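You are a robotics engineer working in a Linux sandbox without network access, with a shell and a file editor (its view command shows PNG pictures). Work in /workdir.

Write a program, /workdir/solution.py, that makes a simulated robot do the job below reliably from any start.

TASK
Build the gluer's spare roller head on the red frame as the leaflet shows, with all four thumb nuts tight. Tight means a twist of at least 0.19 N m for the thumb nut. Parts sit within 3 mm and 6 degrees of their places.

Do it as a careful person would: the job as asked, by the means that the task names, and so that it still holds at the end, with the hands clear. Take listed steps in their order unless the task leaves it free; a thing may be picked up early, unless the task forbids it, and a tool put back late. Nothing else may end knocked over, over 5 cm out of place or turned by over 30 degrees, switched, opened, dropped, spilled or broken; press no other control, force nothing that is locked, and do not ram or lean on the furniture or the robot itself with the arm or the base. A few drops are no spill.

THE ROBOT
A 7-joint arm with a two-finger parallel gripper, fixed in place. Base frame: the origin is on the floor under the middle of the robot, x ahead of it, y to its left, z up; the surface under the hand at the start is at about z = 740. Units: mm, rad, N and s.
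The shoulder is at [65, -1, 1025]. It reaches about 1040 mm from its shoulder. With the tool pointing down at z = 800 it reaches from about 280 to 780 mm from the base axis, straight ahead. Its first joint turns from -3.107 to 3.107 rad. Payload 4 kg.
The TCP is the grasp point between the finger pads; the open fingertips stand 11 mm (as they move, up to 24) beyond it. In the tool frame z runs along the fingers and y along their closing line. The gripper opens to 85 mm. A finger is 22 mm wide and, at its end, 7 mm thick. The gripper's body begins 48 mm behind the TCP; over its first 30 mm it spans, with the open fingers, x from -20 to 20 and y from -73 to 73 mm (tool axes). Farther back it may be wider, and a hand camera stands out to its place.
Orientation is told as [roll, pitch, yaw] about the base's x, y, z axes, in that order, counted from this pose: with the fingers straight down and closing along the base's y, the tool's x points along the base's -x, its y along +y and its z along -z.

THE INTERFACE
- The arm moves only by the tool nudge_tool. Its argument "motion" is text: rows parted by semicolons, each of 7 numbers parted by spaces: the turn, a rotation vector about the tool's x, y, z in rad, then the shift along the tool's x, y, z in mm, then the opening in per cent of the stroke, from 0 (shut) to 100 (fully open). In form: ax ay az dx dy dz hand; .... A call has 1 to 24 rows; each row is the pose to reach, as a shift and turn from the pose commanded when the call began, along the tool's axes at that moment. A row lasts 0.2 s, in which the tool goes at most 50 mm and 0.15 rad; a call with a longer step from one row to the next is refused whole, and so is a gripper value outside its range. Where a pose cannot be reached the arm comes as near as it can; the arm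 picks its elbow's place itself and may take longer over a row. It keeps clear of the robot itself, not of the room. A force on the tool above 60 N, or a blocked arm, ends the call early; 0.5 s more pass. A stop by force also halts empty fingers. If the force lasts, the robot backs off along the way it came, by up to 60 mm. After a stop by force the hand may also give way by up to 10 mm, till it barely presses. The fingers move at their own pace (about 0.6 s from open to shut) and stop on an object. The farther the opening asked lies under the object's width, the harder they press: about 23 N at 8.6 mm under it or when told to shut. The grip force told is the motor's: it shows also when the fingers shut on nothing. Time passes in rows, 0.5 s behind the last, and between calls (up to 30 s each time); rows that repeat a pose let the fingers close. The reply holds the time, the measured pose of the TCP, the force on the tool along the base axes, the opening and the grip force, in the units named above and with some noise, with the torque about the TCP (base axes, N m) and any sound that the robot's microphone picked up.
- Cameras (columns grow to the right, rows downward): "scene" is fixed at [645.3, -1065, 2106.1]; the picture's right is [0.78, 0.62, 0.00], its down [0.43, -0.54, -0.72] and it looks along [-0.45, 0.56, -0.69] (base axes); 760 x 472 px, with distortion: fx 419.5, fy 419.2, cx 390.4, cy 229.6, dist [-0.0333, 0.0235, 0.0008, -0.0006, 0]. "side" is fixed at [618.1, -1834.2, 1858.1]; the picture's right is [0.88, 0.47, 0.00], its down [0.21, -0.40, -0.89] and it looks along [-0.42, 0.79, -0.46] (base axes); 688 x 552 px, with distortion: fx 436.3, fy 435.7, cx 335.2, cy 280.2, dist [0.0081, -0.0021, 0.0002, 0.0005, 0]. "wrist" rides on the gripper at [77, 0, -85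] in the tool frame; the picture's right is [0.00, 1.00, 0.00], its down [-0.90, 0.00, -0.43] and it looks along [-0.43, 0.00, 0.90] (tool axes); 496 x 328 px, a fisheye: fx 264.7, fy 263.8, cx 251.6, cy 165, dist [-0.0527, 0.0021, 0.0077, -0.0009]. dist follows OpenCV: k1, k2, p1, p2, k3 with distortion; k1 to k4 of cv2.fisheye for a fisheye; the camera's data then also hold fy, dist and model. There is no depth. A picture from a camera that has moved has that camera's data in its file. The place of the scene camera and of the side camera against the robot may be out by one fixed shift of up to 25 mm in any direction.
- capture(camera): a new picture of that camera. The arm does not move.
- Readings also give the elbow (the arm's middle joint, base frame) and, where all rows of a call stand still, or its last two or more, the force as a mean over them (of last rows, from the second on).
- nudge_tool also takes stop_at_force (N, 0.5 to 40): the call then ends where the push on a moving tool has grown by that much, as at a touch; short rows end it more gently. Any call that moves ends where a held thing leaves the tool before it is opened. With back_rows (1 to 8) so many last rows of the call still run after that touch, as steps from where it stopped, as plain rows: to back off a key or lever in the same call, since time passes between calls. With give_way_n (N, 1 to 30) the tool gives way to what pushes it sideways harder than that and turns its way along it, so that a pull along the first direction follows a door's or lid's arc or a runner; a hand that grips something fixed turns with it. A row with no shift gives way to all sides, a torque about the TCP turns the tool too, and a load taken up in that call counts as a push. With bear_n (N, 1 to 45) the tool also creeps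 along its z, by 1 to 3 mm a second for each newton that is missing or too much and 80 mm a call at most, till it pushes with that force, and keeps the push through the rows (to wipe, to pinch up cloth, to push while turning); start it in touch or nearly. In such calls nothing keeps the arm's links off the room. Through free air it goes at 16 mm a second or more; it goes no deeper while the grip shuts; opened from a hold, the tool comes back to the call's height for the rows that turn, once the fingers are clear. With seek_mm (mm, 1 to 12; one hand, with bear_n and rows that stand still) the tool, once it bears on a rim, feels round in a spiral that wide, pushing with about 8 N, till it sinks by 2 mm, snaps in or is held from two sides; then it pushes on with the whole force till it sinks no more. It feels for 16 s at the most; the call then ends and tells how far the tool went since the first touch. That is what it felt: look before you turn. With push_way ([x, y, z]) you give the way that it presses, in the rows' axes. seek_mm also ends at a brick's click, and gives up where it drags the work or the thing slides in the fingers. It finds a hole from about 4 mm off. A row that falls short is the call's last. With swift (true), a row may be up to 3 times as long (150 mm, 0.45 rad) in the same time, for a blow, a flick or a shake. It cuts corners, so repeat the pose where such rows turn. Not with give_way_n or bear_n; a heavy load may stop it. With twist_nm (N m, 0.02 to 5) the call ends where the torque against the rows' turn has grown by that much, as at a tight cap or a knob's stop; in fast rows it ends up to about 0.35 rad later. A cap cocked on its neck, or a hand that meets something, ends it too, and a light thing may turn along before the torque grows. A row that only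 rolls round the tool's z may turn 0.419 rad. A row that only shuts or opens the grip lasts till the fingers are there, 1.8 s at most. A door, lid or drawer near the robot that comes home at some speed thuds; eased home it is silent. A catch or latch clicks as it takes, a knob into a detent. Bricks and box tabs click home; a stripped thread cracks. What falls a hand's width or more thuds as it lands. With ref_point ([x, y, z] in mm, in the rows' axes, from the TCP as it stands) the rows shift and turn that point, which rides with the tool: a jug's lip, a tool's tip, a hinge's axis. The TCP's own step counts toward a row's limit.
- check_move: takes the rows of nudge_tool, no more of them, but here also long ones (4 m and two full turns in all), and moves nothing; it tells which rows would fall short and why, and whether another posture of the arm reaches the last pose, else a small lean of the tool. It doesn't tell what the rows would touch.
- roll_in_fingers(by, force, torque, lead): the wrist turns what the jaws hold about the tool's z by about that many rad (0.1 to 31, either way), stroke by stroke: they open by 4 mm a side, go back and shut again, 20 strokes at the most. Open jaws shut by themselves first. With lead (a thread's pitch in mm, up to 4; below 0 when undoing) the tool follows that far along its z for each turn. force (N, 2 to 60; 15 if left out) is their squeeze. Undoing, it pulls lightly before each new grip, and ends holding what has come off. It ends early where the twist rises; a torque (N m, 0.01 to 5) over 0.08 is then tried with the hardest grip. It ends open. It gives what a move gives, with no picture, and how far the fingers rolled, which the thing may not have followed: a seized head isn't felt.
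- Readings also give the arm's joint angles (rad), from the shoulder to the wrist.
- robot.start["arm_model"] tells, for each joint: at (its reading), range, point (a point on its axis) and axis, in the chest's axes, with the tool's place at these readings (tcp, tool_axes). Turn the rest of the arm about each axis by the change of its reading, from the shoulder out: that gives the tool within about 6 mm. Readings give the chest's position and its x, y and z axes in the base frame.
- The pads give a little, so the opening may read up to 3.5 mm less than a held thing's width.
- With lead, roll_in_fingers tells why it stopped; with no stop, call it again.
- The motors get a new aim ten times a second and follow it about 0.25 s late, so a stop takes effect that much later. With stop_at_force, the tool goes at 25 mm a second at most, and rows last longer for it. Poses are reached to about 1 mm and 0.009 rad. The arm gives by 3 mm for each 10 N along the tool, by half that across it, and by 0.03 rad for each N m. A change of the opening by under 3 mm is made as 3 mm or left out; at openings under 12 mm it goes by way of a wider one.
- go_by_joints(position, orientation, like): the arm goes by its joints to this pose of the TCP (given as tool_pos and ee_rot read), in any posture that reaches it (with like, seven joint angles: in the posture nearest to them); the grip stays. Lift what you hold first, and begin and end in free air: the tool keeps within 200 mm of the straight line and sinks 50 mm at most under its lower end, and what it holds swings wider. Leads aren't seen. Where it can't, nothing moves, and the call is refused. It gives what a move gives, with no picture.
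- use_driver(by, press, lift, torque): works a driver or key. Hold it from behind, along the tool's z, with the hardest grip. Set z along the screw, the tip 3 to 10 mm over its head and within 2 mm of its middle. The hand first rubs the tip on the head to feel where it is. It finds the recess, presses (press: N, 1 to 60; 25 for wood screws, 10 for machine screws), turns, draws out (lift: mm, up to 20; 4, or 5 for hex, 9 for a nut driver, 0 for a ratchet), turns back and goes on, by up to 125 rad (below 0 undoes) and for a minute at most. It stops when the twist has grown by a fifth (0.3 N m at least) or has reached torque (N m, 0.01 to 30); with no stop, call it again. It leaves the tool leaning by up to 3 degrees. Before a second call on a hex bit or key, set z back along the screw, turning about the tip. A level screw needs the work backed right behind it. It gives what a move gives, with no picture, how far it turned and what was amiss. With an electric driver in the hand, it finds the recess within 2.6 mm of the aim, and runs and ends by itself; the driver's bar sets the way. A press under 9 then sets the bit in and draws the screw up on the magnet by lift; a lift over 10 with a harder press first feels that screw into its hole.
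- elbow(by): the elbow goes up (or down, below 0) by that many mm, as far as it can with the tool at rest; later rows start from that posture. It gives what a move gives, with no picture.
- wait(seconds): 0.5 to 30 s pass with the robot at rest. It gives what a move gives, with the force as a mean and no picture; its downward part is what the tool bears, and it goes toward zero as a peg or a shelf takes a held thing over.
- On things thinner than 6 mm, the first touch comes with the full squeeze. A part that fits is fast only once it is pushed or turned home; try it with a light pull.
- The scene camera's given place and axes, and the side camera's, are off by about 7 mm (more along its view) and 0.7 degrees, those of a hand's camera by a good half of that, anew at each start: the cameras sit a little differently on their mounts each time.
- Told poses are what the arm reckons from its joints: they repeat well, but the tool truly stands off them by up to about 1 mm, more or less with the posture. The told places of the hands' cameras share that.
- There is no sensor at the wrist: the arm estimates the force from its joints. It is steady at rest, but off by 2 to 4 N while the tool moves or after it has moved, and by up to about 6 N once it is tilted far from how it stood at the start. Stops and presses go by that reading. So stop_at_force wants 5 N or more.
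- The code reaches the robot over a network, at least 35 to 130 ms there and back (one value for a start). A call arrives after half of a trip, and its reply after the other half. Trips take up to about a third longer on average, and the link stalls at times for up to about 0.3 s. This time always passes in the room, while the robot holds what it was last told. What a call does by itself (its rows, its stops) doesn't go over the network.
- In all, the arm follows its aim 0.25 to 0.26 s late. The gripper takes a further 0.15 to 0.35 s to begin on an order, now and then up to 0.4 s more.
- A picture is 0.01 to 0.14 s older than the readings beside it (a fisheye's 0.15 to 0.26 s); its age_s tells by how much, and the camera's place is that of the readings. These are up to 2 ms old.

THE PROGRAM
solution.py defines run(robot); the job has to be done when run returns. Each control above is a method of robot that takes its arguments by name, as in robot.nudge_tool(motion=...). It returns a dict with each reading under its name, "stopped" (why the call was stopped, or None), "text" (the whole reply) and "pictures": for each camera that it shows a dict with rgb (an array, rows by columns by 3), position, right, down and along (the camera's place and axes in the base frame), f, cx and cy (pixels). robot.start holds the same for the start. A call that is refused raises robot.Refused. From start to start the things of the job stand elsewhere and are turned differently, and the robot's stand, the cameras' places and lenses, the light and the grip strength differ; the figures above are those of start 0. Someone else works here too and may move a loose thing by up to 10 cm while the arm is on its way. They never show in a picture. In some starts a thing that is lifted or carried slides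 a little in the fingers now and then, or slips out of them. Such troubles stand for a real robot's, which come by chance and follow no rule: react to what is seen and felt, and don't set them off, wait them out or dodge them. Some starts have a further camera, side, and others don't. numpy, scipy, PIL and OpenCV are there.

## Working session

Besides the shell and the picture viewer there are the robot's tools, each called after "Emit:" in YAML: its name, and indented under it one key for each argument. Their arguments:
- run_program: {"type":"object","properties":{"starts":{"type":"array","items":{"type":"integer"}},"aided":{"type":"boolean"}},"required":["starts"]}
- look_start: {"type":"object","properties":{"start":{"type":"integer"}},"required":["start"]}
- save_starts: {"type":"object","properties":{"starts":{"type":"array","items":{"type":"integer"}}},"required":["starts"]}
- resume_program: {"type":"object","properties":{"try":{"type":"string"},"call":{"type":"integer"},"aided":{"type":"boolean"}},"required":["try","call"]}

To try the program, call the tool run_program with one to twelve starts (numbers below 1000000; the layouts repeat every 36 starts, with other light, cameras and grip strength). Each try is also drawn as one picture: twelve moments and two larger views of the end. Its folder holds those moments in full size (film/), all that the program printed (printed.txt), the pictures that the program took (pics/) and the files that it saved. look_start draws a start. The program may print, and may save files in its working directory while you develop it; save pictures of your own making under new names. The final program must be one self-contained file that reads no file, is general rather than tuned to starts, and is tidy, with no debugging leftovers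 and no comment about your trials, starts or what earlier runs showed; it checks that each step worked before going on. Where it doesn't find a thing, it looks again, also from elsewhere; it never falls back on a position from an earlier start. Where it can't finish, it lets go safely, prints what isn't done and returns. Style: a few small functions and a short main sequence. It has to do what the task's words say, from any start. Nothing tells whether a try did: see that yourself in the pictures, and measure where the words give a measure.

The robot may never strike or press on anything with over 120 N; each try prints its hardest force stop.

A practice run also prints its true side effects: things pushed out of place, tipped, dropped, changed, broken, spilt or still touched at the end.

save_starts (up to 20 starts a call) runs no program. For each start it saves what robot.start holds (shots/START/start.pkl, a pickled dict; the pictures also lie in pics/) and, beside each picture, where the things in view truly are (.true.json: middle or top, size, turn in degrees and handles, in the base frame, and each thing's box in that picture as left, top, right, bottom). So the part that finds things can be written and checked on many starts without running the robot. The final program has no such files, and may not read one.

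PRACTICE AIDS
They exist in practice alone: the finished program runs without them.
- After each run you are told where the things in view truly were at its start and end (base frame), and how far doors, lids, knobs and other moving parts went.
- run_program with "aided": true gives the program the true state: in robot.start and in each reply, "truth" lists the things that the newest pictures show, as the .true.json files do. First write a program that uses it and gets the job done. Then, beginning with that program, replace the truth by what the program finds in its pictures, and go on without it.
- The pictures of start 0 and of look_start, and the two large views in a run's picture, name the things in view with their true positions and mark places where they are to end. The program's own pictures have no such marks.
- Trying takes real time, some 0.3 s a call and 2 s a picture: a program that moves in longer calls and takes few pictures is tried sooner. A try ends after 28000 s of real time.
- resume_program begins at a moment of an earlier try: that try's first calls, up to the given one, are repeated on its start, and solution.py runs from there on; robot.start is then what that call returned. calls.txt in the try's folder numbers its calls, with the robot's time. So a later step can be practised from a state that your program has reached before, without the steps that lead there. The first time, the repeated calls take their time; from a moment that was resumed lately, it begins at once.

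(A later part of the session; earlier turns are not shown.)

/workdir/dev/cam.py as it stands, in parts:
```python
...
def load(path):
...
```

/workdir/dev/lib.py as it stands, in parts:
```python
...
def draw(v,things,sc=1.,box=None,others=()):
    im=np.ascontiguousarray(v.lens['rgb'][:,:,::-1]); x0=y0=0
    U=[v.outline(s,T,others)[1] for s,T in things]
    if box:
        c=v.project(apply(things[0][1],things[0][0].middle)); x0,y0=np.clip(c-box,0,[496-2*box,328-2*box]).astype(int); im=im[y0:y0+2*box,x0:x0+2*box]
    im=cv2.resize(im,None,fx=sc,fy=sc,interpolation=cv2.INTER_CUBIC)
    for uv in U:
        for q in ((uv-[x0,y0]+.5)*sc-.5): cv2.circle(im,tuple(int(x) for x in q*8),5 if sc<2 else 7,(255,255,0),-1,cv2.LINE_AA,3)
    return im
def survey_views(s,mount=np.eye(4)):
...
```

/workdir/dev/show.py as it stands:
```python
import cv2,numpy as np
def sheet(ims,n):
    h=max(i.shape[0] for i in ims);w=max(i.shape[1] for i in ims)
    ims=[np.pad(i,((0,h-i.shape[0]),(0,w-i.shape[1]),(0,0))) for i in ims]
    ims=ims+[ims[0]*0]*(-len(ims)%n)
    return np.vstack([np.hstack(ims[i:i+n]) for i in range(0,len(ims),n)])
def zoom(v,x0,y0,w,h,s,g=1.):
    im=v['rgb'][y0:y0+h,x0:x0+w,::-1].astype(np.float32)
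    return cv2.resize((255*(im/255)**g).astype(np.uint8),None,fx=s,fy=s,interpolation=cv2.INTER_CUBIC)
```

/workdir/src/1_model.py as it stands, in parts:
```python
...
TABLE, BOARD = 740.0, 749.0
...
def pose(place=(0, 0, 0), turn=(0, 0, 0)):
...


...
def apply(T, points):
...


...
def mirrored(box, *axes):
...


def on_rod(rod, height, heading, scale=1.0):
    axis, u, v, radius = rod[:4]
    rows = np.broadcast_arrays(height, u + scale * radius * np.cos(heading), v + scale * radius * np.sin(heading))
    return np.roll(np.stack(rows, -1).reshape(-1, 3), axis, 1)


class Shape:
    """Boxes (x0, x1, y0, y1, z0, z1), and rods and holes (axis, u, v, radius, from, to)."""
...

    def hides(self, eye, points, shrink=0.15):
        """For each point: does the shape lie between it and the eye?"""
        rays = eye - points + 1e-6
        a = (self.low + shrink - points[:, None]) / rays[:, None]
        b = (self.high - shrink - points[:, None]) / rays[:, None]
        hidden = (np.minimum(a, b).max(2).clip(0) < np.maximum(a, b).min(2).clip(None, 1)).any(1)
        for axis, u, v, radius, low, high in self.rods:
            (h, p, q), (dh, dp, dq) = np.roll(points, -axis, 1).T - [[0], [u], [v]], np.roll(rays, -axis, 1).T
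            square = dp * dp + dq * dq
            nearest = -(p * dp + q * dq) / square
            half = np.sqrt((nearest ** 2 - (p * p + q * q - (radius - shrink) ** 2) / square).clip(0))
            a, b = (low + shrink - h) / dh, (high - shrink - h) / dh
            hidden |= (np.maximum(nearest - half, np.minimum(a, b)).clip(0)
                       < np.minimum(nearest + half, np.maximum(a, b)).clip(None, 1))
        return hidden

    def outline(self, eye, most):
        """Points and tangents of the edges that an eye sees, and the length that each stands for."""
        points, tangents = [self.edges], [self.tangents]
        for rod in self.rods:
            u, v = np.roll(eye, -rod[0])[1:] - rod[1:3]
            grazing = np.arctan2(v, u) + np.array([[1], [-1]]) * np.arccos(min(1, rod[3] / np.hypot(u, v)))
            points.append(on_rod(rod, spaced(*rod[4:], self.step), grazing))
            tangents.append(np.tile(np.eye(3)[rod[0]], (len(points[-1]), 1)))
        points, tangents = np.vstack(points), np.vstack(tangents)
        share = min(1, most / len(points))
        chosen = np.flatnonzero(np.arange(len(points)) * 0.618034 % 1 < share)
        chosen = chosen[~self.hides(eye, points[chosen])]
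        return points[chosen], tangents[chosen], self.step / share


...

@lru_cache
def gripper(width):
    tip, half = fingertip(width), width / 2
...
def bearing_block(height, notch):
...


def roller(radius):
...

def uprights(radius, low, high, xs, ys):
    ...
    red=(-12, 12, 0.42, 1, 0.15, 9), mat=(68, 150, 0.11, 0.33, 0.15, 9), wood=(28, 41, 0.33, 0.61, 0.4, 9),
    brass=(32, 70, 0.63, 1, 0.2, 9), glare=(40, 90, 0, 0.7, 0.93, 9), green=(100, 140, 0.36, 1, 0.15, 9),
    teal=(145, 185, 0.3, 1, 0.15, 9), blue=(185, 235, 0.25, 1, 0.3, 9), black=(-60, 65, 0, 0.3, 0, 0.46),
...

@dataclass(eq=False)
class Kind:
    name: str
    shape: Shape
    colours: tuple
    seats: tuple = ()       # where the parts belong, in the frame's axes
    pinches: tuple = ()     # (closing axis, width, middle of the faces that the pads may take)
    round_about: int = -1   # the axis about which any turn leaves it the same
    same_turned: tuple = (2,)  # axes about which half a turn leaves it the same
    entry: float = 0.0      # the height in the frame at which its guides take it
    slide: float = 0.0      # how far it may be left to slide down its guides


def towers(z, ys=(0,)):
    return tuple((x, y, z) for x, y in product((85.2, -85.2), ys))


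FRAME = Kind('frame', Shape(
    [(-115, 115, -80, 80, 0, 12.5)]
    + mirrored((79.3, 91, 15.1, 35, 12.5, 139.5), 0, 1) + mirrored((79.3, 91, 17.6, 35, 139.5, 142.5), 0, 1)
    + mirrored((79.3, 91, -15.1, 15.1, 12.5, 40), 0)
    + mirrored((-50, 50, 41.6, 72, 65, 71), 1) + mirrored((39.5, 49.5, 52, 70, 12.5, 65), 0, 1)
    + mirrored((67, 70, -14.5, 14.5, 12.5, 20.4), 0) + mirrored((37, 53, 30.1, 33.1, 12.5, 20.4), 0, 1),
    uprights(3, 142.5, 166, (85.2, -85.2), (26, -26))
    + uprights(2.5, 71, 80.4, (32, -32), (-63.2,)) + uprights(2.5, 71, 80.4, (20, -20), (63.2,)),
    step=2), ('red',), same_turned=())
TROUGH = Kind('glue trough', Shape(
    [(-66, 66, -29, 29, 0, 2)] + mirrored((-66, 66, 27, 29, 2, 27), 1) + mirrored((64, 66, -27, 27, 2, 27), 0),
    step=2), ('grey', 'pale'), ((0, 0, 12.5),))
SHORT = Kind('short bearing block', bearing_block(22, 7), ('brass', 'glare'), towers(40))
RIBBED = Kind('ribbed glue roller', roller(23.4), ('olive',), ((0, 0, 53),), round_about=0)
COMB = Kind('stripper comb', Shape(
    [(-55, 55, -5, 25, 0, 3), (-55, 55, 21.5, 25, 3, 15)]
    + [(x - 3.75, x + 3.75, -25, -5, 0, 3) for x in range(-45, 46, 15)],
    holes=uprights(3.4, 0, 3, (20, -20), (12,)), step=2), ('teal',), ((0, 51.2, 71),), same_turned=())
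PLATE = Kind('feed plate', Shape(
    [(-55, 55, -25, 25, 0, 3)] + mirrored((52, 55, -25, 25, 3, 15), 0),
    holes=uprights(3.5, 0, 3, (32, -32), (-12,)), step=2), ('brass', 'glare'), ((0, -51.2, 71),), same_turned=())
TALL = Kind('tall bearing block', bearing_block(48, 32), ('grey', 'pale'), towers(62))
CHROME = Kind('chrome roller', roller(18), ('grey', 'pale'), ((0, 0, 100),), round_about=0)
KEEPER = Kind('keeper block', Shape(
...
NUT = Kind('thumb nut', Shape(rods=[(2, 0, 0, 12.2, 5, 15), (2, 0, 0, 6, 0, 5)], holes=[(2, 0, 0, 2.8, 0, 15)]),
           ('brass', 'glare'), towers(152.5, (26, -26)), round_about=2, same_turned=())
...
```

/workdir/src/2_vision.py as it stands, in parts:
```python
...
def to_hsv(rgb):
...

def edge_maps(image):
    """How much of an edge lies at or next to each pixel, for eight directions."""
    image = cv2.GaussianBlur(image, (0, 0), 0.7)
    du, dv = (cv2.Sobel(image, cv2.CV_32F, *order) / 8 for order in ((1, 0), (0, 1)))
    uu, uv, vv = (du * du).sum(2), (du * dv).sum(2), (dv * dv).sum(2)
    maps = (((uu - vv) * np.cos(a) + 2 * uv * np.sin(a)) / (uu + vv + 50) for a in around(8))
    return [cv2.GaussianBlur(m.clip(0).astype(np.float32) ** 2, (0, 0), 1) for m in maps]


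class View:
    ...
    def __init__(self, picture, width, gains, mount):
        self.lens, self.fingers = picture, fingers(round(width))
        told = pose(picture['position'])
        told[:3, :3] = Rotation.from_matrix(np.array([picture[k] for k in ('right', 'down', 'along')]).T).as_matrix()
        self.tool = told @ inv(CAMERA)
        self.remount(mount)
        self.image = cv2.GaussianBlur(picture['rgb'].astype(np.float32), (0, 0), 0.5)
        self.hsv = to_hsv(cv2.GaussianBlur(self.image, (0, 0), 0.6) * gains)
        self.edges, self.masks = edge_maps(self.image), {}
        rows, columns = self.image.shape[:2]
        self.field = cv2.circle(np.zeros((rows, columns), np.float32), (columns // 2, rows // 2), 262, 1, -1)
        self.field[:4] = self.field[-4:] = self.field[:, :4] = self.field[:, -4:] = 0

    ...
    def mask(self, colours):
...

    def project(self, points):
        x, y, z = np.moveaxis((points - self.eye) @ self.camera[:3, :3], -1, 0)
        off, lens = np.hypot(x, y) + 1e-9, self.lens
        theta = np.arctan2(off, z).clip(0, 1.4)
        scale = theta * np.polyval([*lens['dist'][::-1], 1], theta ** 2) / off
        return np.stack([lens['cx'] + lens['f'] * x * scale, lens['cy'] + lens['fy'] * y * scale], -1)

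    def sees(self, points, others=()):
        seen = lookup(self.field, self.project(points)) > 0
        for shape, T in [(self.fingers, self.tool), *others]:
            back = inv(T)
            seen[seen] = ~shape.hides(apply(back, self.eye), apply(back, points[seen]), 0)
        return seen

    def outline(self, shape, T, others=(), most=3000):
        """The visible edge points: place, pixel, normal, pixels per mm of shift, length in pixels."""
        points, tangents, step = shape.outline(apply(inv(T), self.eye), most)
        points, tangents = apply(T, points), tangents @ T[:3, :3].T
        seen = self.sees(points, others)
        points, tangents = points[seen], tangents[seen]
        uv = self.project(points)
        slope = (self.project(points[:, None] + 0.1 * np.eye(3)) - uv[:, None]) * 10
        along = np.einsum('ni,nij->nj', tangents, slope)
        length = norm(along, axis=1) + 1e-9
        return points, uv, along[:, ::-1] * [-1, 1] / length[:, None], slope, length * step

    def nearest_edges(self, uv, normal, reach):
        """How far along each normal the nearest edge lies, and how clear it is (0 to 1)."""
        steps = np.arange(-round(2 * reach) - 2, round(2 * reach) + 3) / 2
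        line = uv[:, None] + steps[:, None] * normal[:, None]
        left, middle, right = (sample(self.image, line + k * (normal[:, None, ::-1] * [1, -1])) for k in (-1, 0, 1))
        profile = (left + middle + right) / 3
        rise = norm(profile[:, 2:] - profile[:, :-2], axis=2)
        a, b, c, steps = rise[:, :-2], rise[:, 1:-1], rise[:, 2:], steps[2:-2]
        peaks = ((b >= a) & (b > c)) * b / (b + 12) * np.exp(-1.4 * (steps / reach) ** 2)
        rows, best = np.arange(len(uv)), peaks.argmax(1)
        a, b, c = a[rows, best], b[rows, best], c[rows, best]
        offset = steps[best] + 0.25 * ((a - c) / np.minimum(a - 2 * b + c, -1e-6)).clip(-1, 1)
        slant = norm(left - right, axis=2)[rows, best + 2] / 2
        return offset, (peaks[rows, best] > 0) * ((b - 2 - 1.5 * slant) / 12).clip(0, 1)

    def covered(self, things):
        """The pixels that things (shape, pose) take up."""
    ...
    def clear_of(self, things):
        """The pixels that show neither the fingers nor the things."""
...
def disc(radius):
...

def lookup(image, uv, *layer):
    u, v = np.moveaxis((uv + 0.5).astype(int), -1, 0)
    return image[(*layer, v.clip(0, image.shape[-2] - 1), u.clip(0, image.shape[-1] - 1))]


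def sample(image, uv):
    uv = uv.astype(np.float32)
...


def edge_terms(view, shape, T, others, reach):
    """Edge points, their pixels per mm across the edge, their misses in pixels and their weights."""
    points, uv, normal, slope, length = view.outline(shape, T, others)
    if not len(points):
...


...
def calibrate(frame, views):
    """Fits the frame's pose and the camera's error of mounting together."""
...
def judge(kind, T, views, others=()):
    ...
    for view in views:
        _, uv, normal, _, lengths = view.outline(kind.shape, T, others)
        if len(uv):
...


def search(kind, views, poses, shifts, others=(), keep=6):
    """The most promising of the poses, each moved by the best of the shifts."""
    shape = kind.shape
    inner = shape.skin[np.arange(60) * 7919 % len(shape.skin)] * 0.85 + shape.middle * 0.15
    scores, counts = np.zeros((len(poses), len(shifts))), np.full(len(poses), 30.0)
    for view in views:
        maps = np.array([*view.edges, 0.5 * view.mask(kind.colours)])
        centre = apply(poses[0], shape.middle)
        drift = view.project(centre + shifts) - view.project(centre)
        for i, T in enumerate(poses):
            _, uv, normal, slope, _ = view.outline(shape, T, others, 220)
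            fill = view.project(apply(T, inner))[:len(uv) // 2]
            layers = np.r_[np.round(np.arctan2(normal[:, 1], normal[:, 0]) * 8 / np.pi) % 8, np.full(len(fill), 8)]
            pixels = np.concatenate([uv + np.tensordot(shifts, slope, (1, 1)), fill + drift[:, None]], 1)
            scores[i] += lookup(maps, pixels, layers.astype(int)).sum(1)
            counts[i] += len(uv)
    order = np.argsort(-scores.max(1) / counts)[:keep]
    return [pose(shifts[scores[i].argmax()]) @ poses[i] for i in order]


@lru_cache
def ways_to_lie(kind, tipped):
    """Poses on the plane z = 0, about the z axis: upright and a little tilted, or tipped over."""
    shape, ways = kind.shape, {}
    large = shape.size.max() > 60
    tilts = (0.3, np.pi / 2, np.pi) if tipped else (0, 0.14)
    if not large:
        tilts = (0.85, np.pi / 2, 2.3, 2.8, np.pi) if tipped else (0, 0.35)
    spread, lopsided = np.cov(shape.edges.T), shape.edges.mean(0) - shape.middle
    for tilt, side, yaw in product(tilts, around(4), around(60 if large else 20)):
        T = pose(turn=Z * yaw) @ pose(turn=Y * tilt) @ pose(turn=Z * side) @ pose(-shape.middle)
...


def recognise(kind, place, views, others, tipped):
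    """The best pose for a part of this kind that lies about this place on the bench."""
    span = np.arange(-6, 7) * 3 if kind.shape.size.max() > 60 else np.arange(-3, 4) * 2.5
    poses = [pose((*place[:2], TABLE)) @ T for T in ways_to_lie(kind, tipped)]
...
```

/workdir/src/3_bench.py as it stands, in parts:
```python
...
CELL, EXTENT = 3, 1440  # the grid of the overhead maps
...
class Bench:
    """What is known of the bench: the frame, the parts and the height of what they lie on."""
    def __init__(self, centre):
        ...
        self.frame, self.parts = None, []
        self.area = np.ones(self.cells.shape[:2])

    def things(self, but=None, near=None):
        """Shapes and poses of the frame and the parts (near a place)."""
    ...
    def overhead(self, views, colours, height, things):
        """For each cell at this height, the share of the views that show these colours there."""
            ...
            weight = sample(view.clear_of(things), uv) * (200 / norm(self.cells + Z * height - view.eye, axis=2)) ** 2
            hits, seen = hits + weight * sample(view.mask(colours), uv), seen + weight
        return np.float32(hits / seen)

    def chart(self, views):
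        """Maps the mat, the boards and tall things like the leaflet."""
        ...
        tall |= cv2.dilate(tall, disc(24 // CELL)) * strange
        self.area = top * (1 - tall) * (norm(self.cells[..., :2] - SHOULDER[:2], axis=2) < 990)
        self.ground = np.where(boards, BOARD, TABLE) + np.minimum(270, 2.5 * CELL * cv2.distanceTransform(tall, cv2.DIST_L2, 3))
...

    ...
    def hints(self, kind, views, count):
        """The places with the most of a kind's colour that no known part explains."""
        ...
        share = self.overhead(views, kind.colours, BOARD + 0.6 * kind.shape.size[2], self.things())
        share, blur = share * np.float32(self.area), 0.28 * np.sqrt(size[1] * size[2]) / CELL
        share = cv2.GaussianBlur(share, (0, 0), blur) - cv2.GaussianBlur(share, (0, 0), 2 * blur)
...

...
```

View /workdir/pics/a.png

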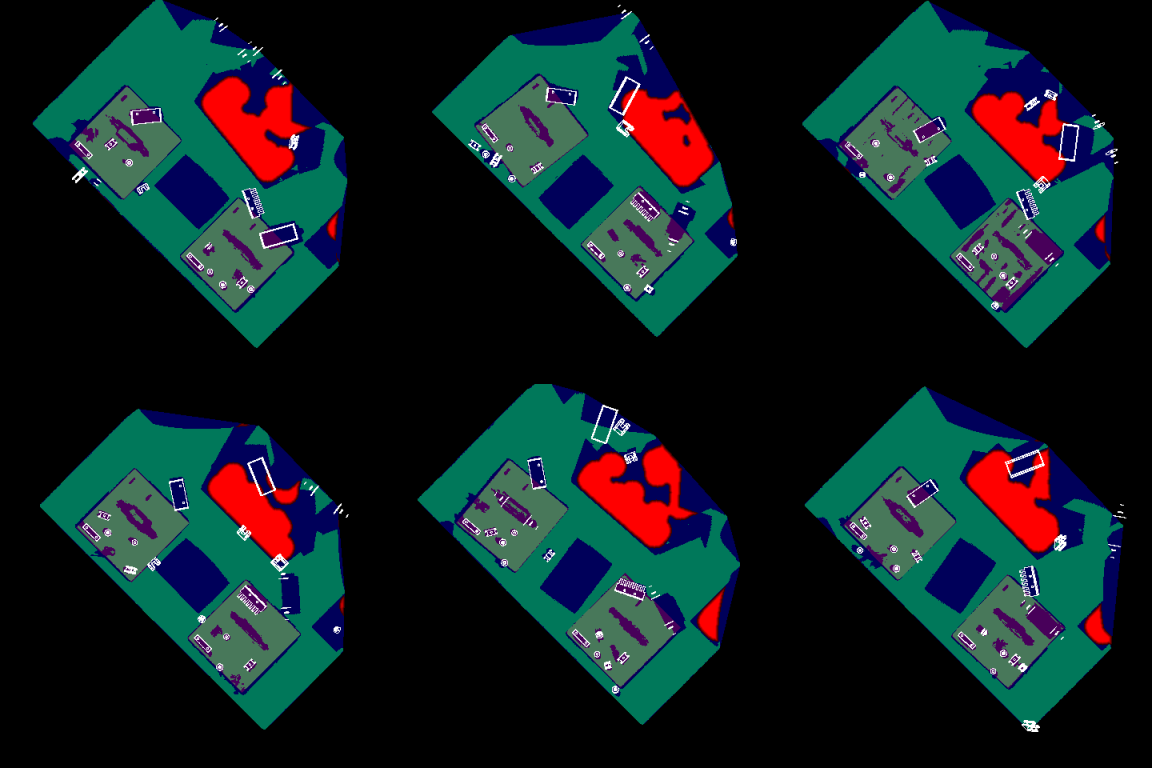

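```bash
cd /workdir; export OMP_NUM_THREADS=1 OPENBLAS_NUM_THREADS=1; timeout 500 python -u -m cProfile -o /tmp/prof dev/t4.py 0 2>&1 | cut -c1-260; python -c "
import pstats; pstats.Stats('/tmp/prof').sort_stats('tottime').print_stats(12)" | tail -20 | cut -c1-150
```

```text
  0 chrome r False 1 [99 t2 m23 e22 f75 s17] [99 t0 m18 e25 f93 s32]
  0 bridge b False 2 [1 t3 m76 e69 f71 s0] [1 t3 m76 e69 f71 s0] [2 t2 m67 e62 f55 s0]
  0 tall bea False 2 [1 t1 m61 e52 f50 s1] [99 t25 m20 e27 f66 s32] [99 t2 m19 e18 f61 s15]
  0 short be False 2 [1 t1 m70 e64 f44 s0] [5 t25 m34 e29 f54 s7] [1 t1 m34 e29 f53 s9]
  0 thumb nu False 4 [99 t1 m87 e84 f74 s0] [99 t4 m84 e81 f64 s0] [99 t2 m83 e79 f64 s0] [99 t30 m33 e34 f56 s17] [99 t29 m28 e31 f54 s21]
  0 green bu False 2 [1 t1 m84 e81 f55 s0] [7 t22 m37 e35 f74 s7]
  0 chrome r True 1 [99 t18 m24 e28 f68 s27] [99 t2 m24 e28 f68 s26]
  0 tall bea True 1 [99 t25 m20 e27 f66 s32] [99 t2 m19 e18 f61 s15]
  0 short be True 1 [0 t88 m57 e50 f55 s3] [1 t88 m57 e50 f56 s3]
  0 thumb nu True 1 [99 t39 m21 e26 f21 s6] [99 t47 m19 e29 f20 s14]
  0 green bu True 1 [2 t93 m54 e51 f81 s0] [7 t22 m37 e35 f74 s7]
0 99s missing ['tall bearing block', 'chrome roller', 'thumb nut'] bad []
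         41926290 function calls (41860861 primitive calls) in 101.117 seconds

   Ordered by: internal time
   List reduced from 2342 to 12 due to restriction <12>

   ncalls  tottime  percall  cumtime  percall filename:lineno(function)
   500085   20.181    0.000   20.181    0.000 {method 'reduce' of 'numpy.ufunc' objects}
   128715   17.633    0.000   44.290    0.000 /workdir/src/1_model.py:127(hides)
    65682    8.291    0.000   13.408    0.000 /workdir/src/2_vision.py:119(lookup)
       80    7.230    0.090   60.708    0.759 /workdir/src/2_vision.py:219(search)
   229321    4.770    0.000   10.800    0.000 /workdir/src/2_vision.py:60(project)
    37846    1.590    0.000   14.447    0.000 /workdir/src/1_model.py:143(outline)
   370873    1.474    0.000    1.474    0.000 {method 'astype' of 'numpy.ndarray' objects}
    37846    1.408    0.000   61.859    0.002 /workdir/src/2_vision.py:74(outline)
```

```bash
cd /workdir && python - <<'E'
s=open('src/1_model.py').read()
a=s.index("    def hides("); b=s.index("    def outline(")
s=s[:a]+'''    def hides(self, eye, points, shrink=0.15):
        """For each point: does the shape lie between it and the eye?"""
        starts = np.float32(points.T)
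        rays = np.float32(eye)[:, None] - starts + np.float32(1e-4)
        a, b = ((np.float32(side.T)[:, :, None] - starts[:, None]) / rays[:, None]
                for side in (self.low + shrink, self.high - shrink))
        hidden = (np.minimum(a, b).max(0, initial=0) < np.maximum(a, b).min(0, initial=1)).any(0)
        for axis, u, v, radius, low, high in self.rods:
            order = [axis, (axis + 1) % 3, (axis + 2) % 3]
            (h, p, q), (dh, dp, dq) = starts[order] - [[0], [u], [v]], rays[order]
            square = dp * dp + dq * dq
            nearest = -(p * dp + q * dq) / square
            half = np.sqrt(np.maximum(nearest ** 2 - (p * p + q * q - (radius - shrink) ** 2) / square, 0))
            a, b = (low + shrink - h) / dh, (high - shrink - h) / dh
            hidden |= (np.maximum(np.maximum(nearest - half, 0), np.minimum(a, b))
                       < np.minimum(np.minimum(nearest + half, 1), np.maximum(a, b)))
        return hidden

'''+s[b:]
s=s.replace('''    rows = np.broadcast_arrays(height, u + scale * radius * np.cos(heading), v + scale * radius * np.sin(heading))
    return np.roll(np.stack(rows, -1).reshape(-1, 3), axis, 1)''','''    rows = np.broadcast_arrays(height, u + scale * radius * np.cos(heading), v + scale * radius * np.sin(heading))
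    return np.array([rows[(i - axis) % 3].ravel() for i in range(3)]).T''')
s=s.replace("u, v = np.roll(eye, -rod[0])[1:] - rod[1:3]","u, v = eye[(rod[0] + 1) % 3] - rod[1], eye[(rod[0] + 2) % 3] - rod[2]")
s=s.replace("tangents.append(np.tile(np.eye(3)[rod[0]], (len(points[-1]), 1)))","tangents.append(0 * points[-1] + (X, Y, Z)[rod[0]])")
open('src/1_model.py','w').write(s)
s=open('src/2_vision.py').read()
a=s.index("    def project("); b=s.index("    def nearest_edges(")
s=s[:a]+'''    def project(self, points):
        local, lens = (points - self.eye) @ self.camera[:3, :3], self.lens
        off = np.hypot(local[..., 0], local[..., 1]) + 1e-9
        theta = np.minimum(np.arctan2(off, local[..., 2]), 1.4)
        (k1, k2, k3, k4), t = lens['dist'][:4], theta * theta
        scale = theta * (1 + t * (k1 + t * (k2 + t * (k3 + t * k4)))) / off
        return local[..., :2] * scale[..., None] * (lens['f'], lens['fy']) + (lens['cx'], lens['cy'])

    def in_the_way(self, place, radius, others=()):
        """Those of the fingers and the other things that may hide something near a place."""
        sight, found = place - self.eye, []
        for shape, T in [(self.fingers, self.tool), *others]:
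            offset = apply(T, shape.middle) - self.eye
            along = np.clip(offset @ sight / (sight @ sight), 0, 1)
            if norm(offset - along * sight) < norm(shape.size) / 2 + along * radius:
                found.append((shape, inv(T)))
        return found

    def sees(self, points, others=()):
        seen = lookup(self.field, self.project(points)) > 0
        if seen.any():
            for shape, back in self.in_the_way(points.mean(0), norm(np.ptp(points, axis=0)), others):
                seen[seen] = ~shape.hides(apply(back, self.eye), apply(back, points[seen]), 0)
        return seen

    def outline(self, shape, T, most=3000):
        """The edge points that face the camera: place, pixel, normal, pixels per mm of shift, length in pixels."""
        points, tangents, step = shape.outline((self.eye - T[:3, 3]) @ T[:3, :3], most)
        points = apply(T, points)
        uv = self.project(points[:, None] + 0.1 * np.eye(4, 3))
        slope = (uv[:, :3] - uv[:, 3:]) * 10
        along = np.einsum('ni,nij->nj', tangents @ T[:3, :3].T, slope)
        length = np.hypot(*along.T) + 1e-9
        return points, uv[:, 3], along[:, ::-1] * [-1, 1] / length[:, None], slope, length * step

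    def visible(self, shape, T, others):
        outline = self.outline(shape, T)
        seen = self.sees(outline[0], others)
        return [column[seen] for column in outline]

'''+s[b:]
s=s.replace("view.outline(shape, T, others)","view.visible(shape, T, others)").replace("view.outline(kind.shape, T, others)","view.visible(kind.shape, T, others)")
a=s.index("def lookup("); b=s.index("def sample(")
s=s[:a]+'''def lookup(image, uv):
    u, v = (uv + 0.5).astype(int).T
    return image[v.clip(0, image.shape[0] - 1), u.clip(0, image.shape[1] - 1)]


'''+s[b:]
a=s.index("def search("); b=s.index("@lru_cache\ndef ways_to_lie")
s=s[:a]+'''def search(kind, views, poses, shifts, others=(), keep=6):
    """The most promising of the poses, each moved by the best of the shifts."""
    shape, moves = kind.shape, np.float32(np.c_[shifts, np.ones(len(shifts))])
    inner = shape.skin[np.arange(60) * 7919 % len(shape.skin)] * 0.85 + shape.middle * 0.15
    scores, counts = np.zeros((len(poses), len(shifts))), np.full(len(poses), 30.0)
    for view in views:
        clear, centre = view.clear_of(()), apply(poses[0], shape.middle)
        clear *= 1 - view.covered([(s, T) for s, T in others if norm(apply(T, s.middle) - view.eye) < norm(centre - view.eye)])
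        maps = np.array([*view.edges, 0.5 * view.mask(kind.colours)]) * clear
        for i, T in enumerate(poses):
            _, uv, normal, slope, _ = view.outline(shape, T, 200)
            fill = view.project(apply(T, inner[:len(uv) // 2]))
            layers = np.r_[np.round(np.arctan2(normal[:, 1], normal[:, 0]) * 8 / np.pi) % 8, np.full(len(fill), 8)]
            terms = np.float32(np.concatenate([np.r_[slope, slope[:len(fill)]], np.r_[uv, fill][:, None] + 0.5], 1))
            u, v = (np.int32(moves @ terms[..., k].T) for k in (0, 1))
            scores[i] += maps.take(u + v * clear.shape[1] + np.int32(layers * clear.size), mode='clip').sum(1)
            counts[i] += 0.3 * len(uv) + 0.7 * lookup(clear, uv).sum()
    order = np.argsort(-scores.max(1) / counts)[:keep]
    return [pose(shifts[scores[i].argmax()]) @ poses[i] for i in order]


'''+s[b:]
open('src/2_vision.py','w').write(s)
s=open('dev/lib.py').read()
s=s.replace("v.outline(s,T,others)[1]","v.visible(s,T,others)[1]")
s="import os\nos.environ['OMP_NUM_THREADS']=os.environ['OPENBLAS_NUM_THREADS']='1'\n"+s
open('dev/lib.py','w').write(s)
E
cat > dev/t5.py <<'E'
from lib import *
MO=pickle.load(open('dev/mounts.pkl','rb')); ims=[]
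for s in (0,11):
    A,V=survey_views(s); T,m=calibrate(MO[s][0],V); B=Bench(T[:3,3]); B.frame=T; B.chart(V)
    for cols,z in ((('grey','pale'),772),(('brass','glare'),758),(('mat','wood'),770)):
        sh=B.overhead(V,cols,z,B.things()); 
        if 'mat' in cols: sh=1-sh
        im=np.dstack([sh*255,sh*255,np.maximum(sh*255,(1-B.area)*90)]).astype(np.uint8)
        for k in (CHROME,TALL) if 'grey' in cols else (NUT,) if 'brass' in cols else ():
            for c in B.hints(k,V,8): cv2.circle(im,tuple(((c[:2]-B.corner)/CELL).astype(int).tolist()),3,(0,255,0) if k is CHROME else (0,0,255),1)
        ims.append(cv2.resize(im[::-1][100:440,50:400],None,fx=1.4,fy=1.4))
cv2.imwrite('pics/a.png',sheet(ims,3))
E
python dev/t5.py
```

```text
(no output)
```

View /workdir/pics/a.png

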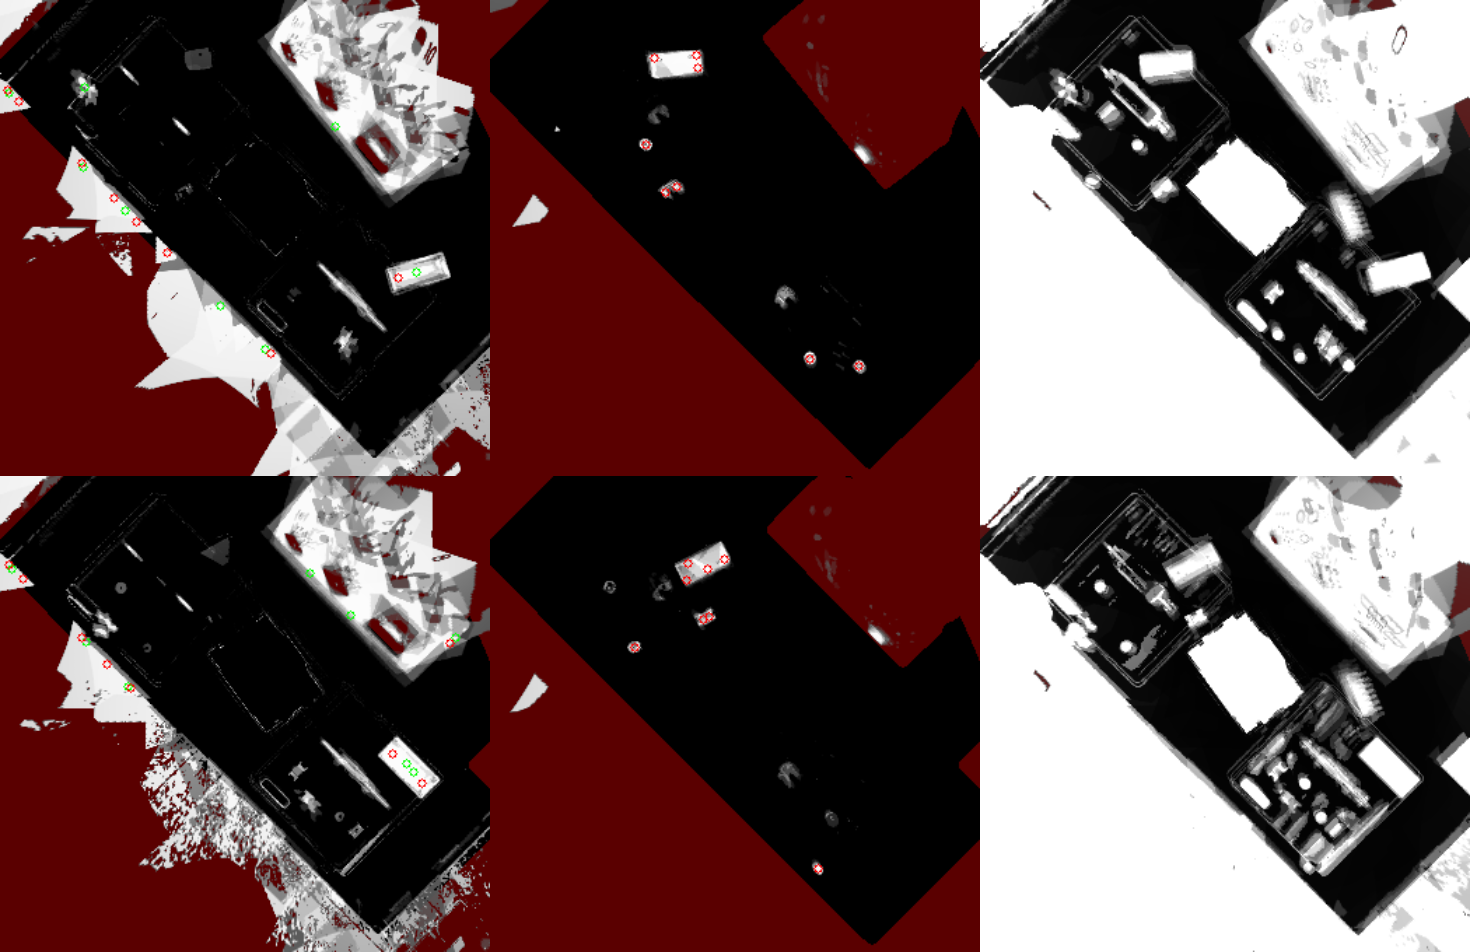

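```bash
cd /workdir && python - <<'E'
s=open('src/2_vision.py').read()
s=s.replace('''        self.hsv = to_hsv(cv2.GaussianBlur(self.image, (0, 0), 0.6) * gains)
''','''        self.hsv = balanced_hsv(cv2.GaussianBlur(self.image, (0, 0), 0.6), gains)
''')
s=s.replace('''def edge_maps(''','''def balanced_hsv(image, gains):
    """Hue, saturation and brightness, with a clipped red restored and glare set apart."""
    rgb = image * gains
    rgb[..., 0] = np.maximum(rgb[..., 0], (image[..., 0] > 248) * 1.27 * rgb[..., 1])
    hsv = to_hsv(rgb)
    hsv[image[..., 1] > 243] = (60, 0, 5)
    return hsv


def edge_maps(''')
open('src/2_vision.py','w').write(s)
s=open('src/1_model.py').read()
s=s.replace("glare=(40, 90, 0, 0.7, 0.93, 9)","glare=(0, 90, 0, 1, 4, 9)")
a=s.index("@dataclass(eq=False)\nclass Kind")
s=s[:a]+'''@dataclass(eq=False)
class Pinch:
    """A way to hold a part."""
    axis: int            # the part's axis along which the fingers close
    width: float
    middle: tuple        # the point between the pads
    depths: tuple        # how far the fingertips may reach past it, the best first
    cost: float = 0.0


@dataclass(eq=False)
class Kind:
    name: str
    shape: Shape
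    colours: tuple
    seats: tuple = ()          # where such parts belong, in the frame's axes
    entry: float = 0.0         # the height in the frame at which its guides take it
    pinches: tuple = ()
    slide: float = 0.0         # how far it may be left to slide down its guides
    round_about: int = None    # the axis about which any turn leaves it the same
    same_turned: tuple = (2,)  # the axes about which half a turn leaves it the same

    @property
    def large(self):
        return self.shape.size.max() > 60


def towers(z, ys=(0,)):
    return tuple((x, y, z) for x, y in product((85.2, -85.2), ys))


def block_pinches(height, depths):
    return Pinch(0, 20.8, (0, 0, height), depths), Pinch(1, 41, (0, 0, height), (7, 3, -2), 0.5)


FRAME = Kind('frame', Shape(
    [(-115, 115, -80, 80, 0, 12.5)]
    + mirrored((79.3, 91, 15.1, 35, 12.5, 139.5), 0, 1) + mirrored((79.3, 91, 17.6, 35, 139.5, 142.5), 0, 1)
    + mirrored((79.3, 91, -15.1, 15.1, 12.5, 40), 0)
    + mirrored((-50, 50, 41.6, 72, 65, 71), 1) + mirrored((39.5, 49.5, 52, 70, 12.5, 65), 0, 1)
    + mirrored((67, 70, -14.5, 14.5, 12.5, 20.4), 0) + mirrored((37, 53, 30.1, 33.1, 12.5, 20.4), 0, 1),
    uprights(3, 142.5, 166, (85.2, -85.2), (26, -26))
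    + uprights(2.5, 71, 80.4, (32, -32), (-63.2,)) + uprights(2.5, 71, 80.4, (20, -20), (63.2,)),
    step=2), ('red',), same_turned=())
TROUGH = Kind('glue trough', Shape(
    [(-66, 66, -29, 29, 0, 2)] + mirrored((-66, 66, 27, 29, 2, 27), 1) + mirrored((64, 66, -27, 27, 2, 27), 0),
    step=2), ('grey', 'pale'), ((0, 0, 12.5),), 20.4,
    (Pinch(1, 58, (0, 0, 22), (4, 8)), *(Pinch(1, 2, (0, y, 20), (5, 10), 0.3) for y in (28, -28)),
     *(Pinch(0, 2, (x, 0, 15), (8, 3), 0.6) for x in (65, -65))), slide=40)
SHORT = Kind('short bearing block', bearing_block(22, 7), ('brass', 'glare'), towers(40), 142.5,
             block_pinches(14, (3, 6, 0)), slide=28)
RIBBED = Kind('ribbed glue roller', roller(23.4), ('olive',), ((0, 0, 53),), 71,
              (Pinch(1, 46.8, (0, 0, 0), (7,)),), slide=20, round_about=0)
COMB = Kind('stripper comb', Shape(
    [(-55, 55, -5, 25, 0, 3), (-55, 55, 21.5, 25, 3, 15)]
    + [(x - 3.75, x + 3.75, -25, -5, 0, 3) for x in range(-45, 46, 15)],
    holes=uprights(3.4, 0, 3, (20, -20), (12,)), step=2), ('teal',), ((0, 51.2, 71),), 80.4,
    tuple(Pinch(1, 3.5, (x, 23.25, 10), (5, 2, -1), abs(x) / 60) for x in (0, 36, -36)), slide=3, same_turned=())
PLATE = Kind('feed plate', Shape(
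    [(-55, 55, -25, 25, 0, 3)] + mirrored((52, 55, -25, 25, 3, 15), 0),
    holes=uprights(3.5, 0, 3, (32, -32), (-12,)), step=2), ('brass', 'glare'), ((0, -51.2, 71),), 80.4,
    (*(Pinch(0, 3, (x, y, 10), (5, 2, -1), abs(y) / 30) for x in (53.5, -53.5) for y in (0, -7)),
     *(Pinch(1, 50, (x, 0, 7), (5, 2, -1), 0.8) for x in (49, -49))), slide=3, same_turned=())
TALL = Kind('tall bearing block', bearing_block(48, 32), ('grey', 'pale'), towers(62), 142.5,
            block_pinches(30, (7, 2, -4)))
CHROME = Kind('chrome roller', roller(18), ('grey', 'pale'), ((0, 0, 100),), 119,
              (Pinch(1, 36, (0, 0, 0), (8,)),), slide=2, round_about=0)
KEEPER = Kind('keeper block', Shape(
    [(-10.4, 10.4, -14.5, 14.5, 0, 14)] + mirrored((6.6, 10.4, 14.5, 20.5, 0, 14), 0, 1),
    [(2, 0, 0, 3.4, 14, 20)]), ('black', 'pale'), towers(110), 142.5, block_pinches(8, (5, 2, -1)))
BUFFER = Kind('green buffer', Shape(rods=[(2, 0, 0, 10, 0, 18)], holes=[(2, 0, 0, 3.8, 0, 18)]), ('green',),
              towers(124), 130, (Pinch(0, 20, (0, 0, 9), (5, 2, -2)),), round_about=2, same_turned=(0,))
BAR = Kind('bridge bar', Shape([(-9, 9, -37, 37, 0, 10)], holes=uprights(3.7, 0, 10, (0,), (26, -26))), ('blue',),
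           towers(142.5), 166, (Pinch(0, 18, (0, 0, 5), (4, 1)), Pinch(1, 74, (0, 0, 5), (3, 0), 1)),
           same_turned=(0, 1, 2))
NUT = Kind('thumb nut', Shape(rods=[(2, 0, 0, 12.1, 5, 15), (2, 0, 0, 6, 0, 5)], holes=[(2, 0, 0, 2.6, 0, 15)]),
           ('brass', 'glare'), towers(152.5, (26, -26)), 166, (Pinch(0, 24.2, (0, 0, 10), (5, 2, -1)),),
           round_about=2, same_turned=())
LEAFLET = (TROUGH, SHORT, RIBBED, COMB, PLATE, TALL, CHROME, KEEPER, BUFFER, BAR, NUT)
'''
open('src/1_model.py','w').write(s)
s=open('src/2_vision.py').read()
s=s.replace("    large = shape.size.max() > 60\n","").replace("if not large:","if not kind.large:").replace("60 if large","60 if kind.large").replace("if kind.shape.size.max() > 60","if kind.large")
open('src/2_vision.py','w').write(s)
s=open('src/3_bench.py').read()
s=s.replace('''            hits, seen = hits + weight''','''            behind = view.eye + (self.cells + Z * height - view.eye) * (view.eye[2] - TABLE) / (view.eye[2] - height)
            weight *= sample(self.area, (behind[..., :2] - self.corner) / CELL)
            hits, seen = hits + weight''')
s=s.replace("self.area = np.ones(self.cells.shape[:2])","self.area = np.ones(self.cells.shape[:2], np.uint8)")
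s=s.replace("self.area = top * (1 - tall) * (norm","self.area = cv2.erode(top * (1 - tall), disc(2)) * (norm")
s=s.replace("share, blur = share * np.float32(self.area), 0.28","blur = 0.28")
open('src/3_bench.py','w').write(s)
E
cat > dev/par.sh <<'E'
#!/bin/bash
# par.sh script a b c ... : runs the script on each argument, two at a time
s=$1; shift; printf '%s\n' "$@" | xargs -P2 -I{} sh -c "timeout 280 python $s {} > /tmp/par_{}.txt 2>&1"; for a in "$@"; do cut -c1-250 /tmp/par_$a.txt; done
E
chmod +x dev/par.sh; time dev/par.sh dev/t4.py 0 11 3 19 12 14
```

```text
  0 chrome r False 1 [10 t9 m35 e29 f44 s4] [99 t2 m23 e22 f75 s17]
  0 bridge b False 2 [1 t3 m76 e68 f71 s0] [1 t3 m76 e68 f71 s0] [10 t1 m65 e60 f58 s0]
  0 short be False 2 [1 t1 m69 e65 f39 s0] [1 t3 m33 e30 f43 s7] [99 t38 m29 e33 f11 s0]
  0 thumb nu False 4 [99 t2 m87 e85 f64 s1] [99 t4 m83 e82 f46 s0] [99 t2 m83 e79 f51 s0] [99 t35 m31 e33 f47 s16] [99 t30 m27 e30 f43 s19]
  0 green bu False 2 [1 t1 m84 e81 f55 s0] [7 t22 m37 e35 f74 s7]
  0 chrome r True 1 [2 t1 m44 e36 f48 s1] [2 t17 m44 e36 f47 s1]
  0 short be True 1 [0 t88 m56 e51 f45 s3] [1 t88 m56 e50 f45 s3]
  0 thumb nu True 1 [99 t39 m22 e27 f22 s5] [99 t54 m20 e34 f15 s19]
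  0 green bu True 1 [7 t158 m37 e36 f74 s7] [7 t22 m37 e35 f74 s7]
0 40s missing ['green buffer', 'thumb nut'] bad [('bridge bar', 10)]
  11 chrome r False 1 [14 t9 m36 e31 f41 s3] [99 t0 m24 e27 f13 s2]
  11 bridge b False 2 [1 t2 m80 e74 f45 s0] [11 t3 m69 e63 f62 s1]
  11 tall bea False 2 [3 t4 m56 e48 f47 s0] [6 t11 m48 e47 f29 s1] [62 t6 m37 e34 f32 s0]
  11 keeper b False 2 [1 t1 m74 e67 f47 s0] [16 t16 m42 e41 f48 s9] [99 t39 m22 e34 f78 s39]
  11 thumb nu False 4 [99 t3 m83 e79 f68 s1] [99 t3 m82 e80 f66 s0] [99 t1 m77 e76 f75 s0] [99 t24 m41 e35 f61 s0] [99 t40 m31 e34 f32 s10]
  11 chrome r True 1 [2 t18 m46 e40 f40 s0] [4 t5 m46 e40 f39 s1]
  11 tall bea True 1 [6 t11 m48 e47 f29 s1] [12 t167 m36 e35 f31 s2]
  11 keeper b True 1 [4 t14 m46 e45 f58 s5] [13 t160 m43 e44 f55 s8]
  11 thumb nu True 1 [99 t50 m67 e64 f73 s1] [99 t24 m41 e35 f61 s0]
11 54s missing [] bad [('bridge bar', 11), ('green buffer', 3), ('tall bearing block', 6), ('keeper block', 4)]
  3 ribbed g False 1 [1 t1 m55 e46 f55 s0] [99 t7 m24 e25 f16 s0]
  3 chrome r False 1 [11 t9 m44 e36 f49 s1] [99 t6 m24 e26 f79 s23]
  3 keeper b False 2 [1 t0 m68 e60 f57 s0] [2 t4 m50 e44 f63 s3] [99 t23 m27 e31 f22 s9]
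  3 ribbed g True 1 [1 t18 m55 e46 f55 s0] [1 t1 m55 e46 f55 s0]
  3 chrome r True 1 [9 t8 m45 e37 f49 s1] [18 t18 m37 e30 f48 s3]
  3 keeper b True 1 [8 t176 m52 e45 f64 s0] [2 t4 m51 e44 f63 s0]
3 51s missing [] bad [('chrome roller', 9), ('keeper block', 8)]
  19 chrome r False 1 [7 t6 m47 e42 f38 s0] [99 t3 m32 e31 f75 s17]
  19 short be False 2 [1 t1 m76 e70 f46 s0] [4 t9 m41 e39 f50 s14] [14 t18 m39 e34 f52 s9]
  19 thumb nu False 4 [99 t2 m90 e89 f81 s0] [99 t2 m85 e83 f72 s2] [99 t2 m83 e81 f76 s1] [99 t30 m46 e39 f52 s0] [99 t43 m29 e30 f50 s18]
  19 chrome r True 1 [7 t6 m47 e42 f38 s0] [16 t9 m37 e32 f36 s1]
  19 short be True 1 [6 t115 m64 e57 f57 s2] [4 t80 m62 e56 f56 s3]
  19 thumb nu True 1 [99 t30 m46 e39 f52 s0] [99 t55 m43 e37 f53 s1]
19 45s missing [] bad [('chrome roller', 7), ('short bearing block', 6)]
  12 chrome r False 1 [2 t1 m54 e45 f49 s0] [99 t0 m22 e24 f80 s24]
  12 chrome r True 1 [2 t18 m54 e45 f49 s0] [2 t1 m54 e45 f49 s0]
12 40s missing [] bad [('green buffer', 3)]
  14 chrome r False 1 [2 t2 m54 e45 f52 s1] [99 t2 m34 e32 f73 s15]
  14 bridge b False 2 [5 t2 m76 e72 f68 s0] [1 t2 m76 e70 f67 s0] [1 t7 m74 e67 f74 s0]
  14 thumb nu False 4 [99 t5 m84 e82 f57 s2] [99 t1 m82 e80 f54 s2] [99 t1 m81 e80 f69 s0] [99 t8 m43 e38 f48 s0]
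  14 chrome r True 1 [2 t2 m54 e45 f52 s1] [2 t18 m53 e45 f52 s1]
  14 thumb nu True 1 [99 t8 m43 e38 f48 s0] [99 t46 m43 e37 f48 s0]
14 42s missing [] bad [('bridge bar', 5)]
real	2m27.079s
user	4m39.137s
sys	0m3.110s
```

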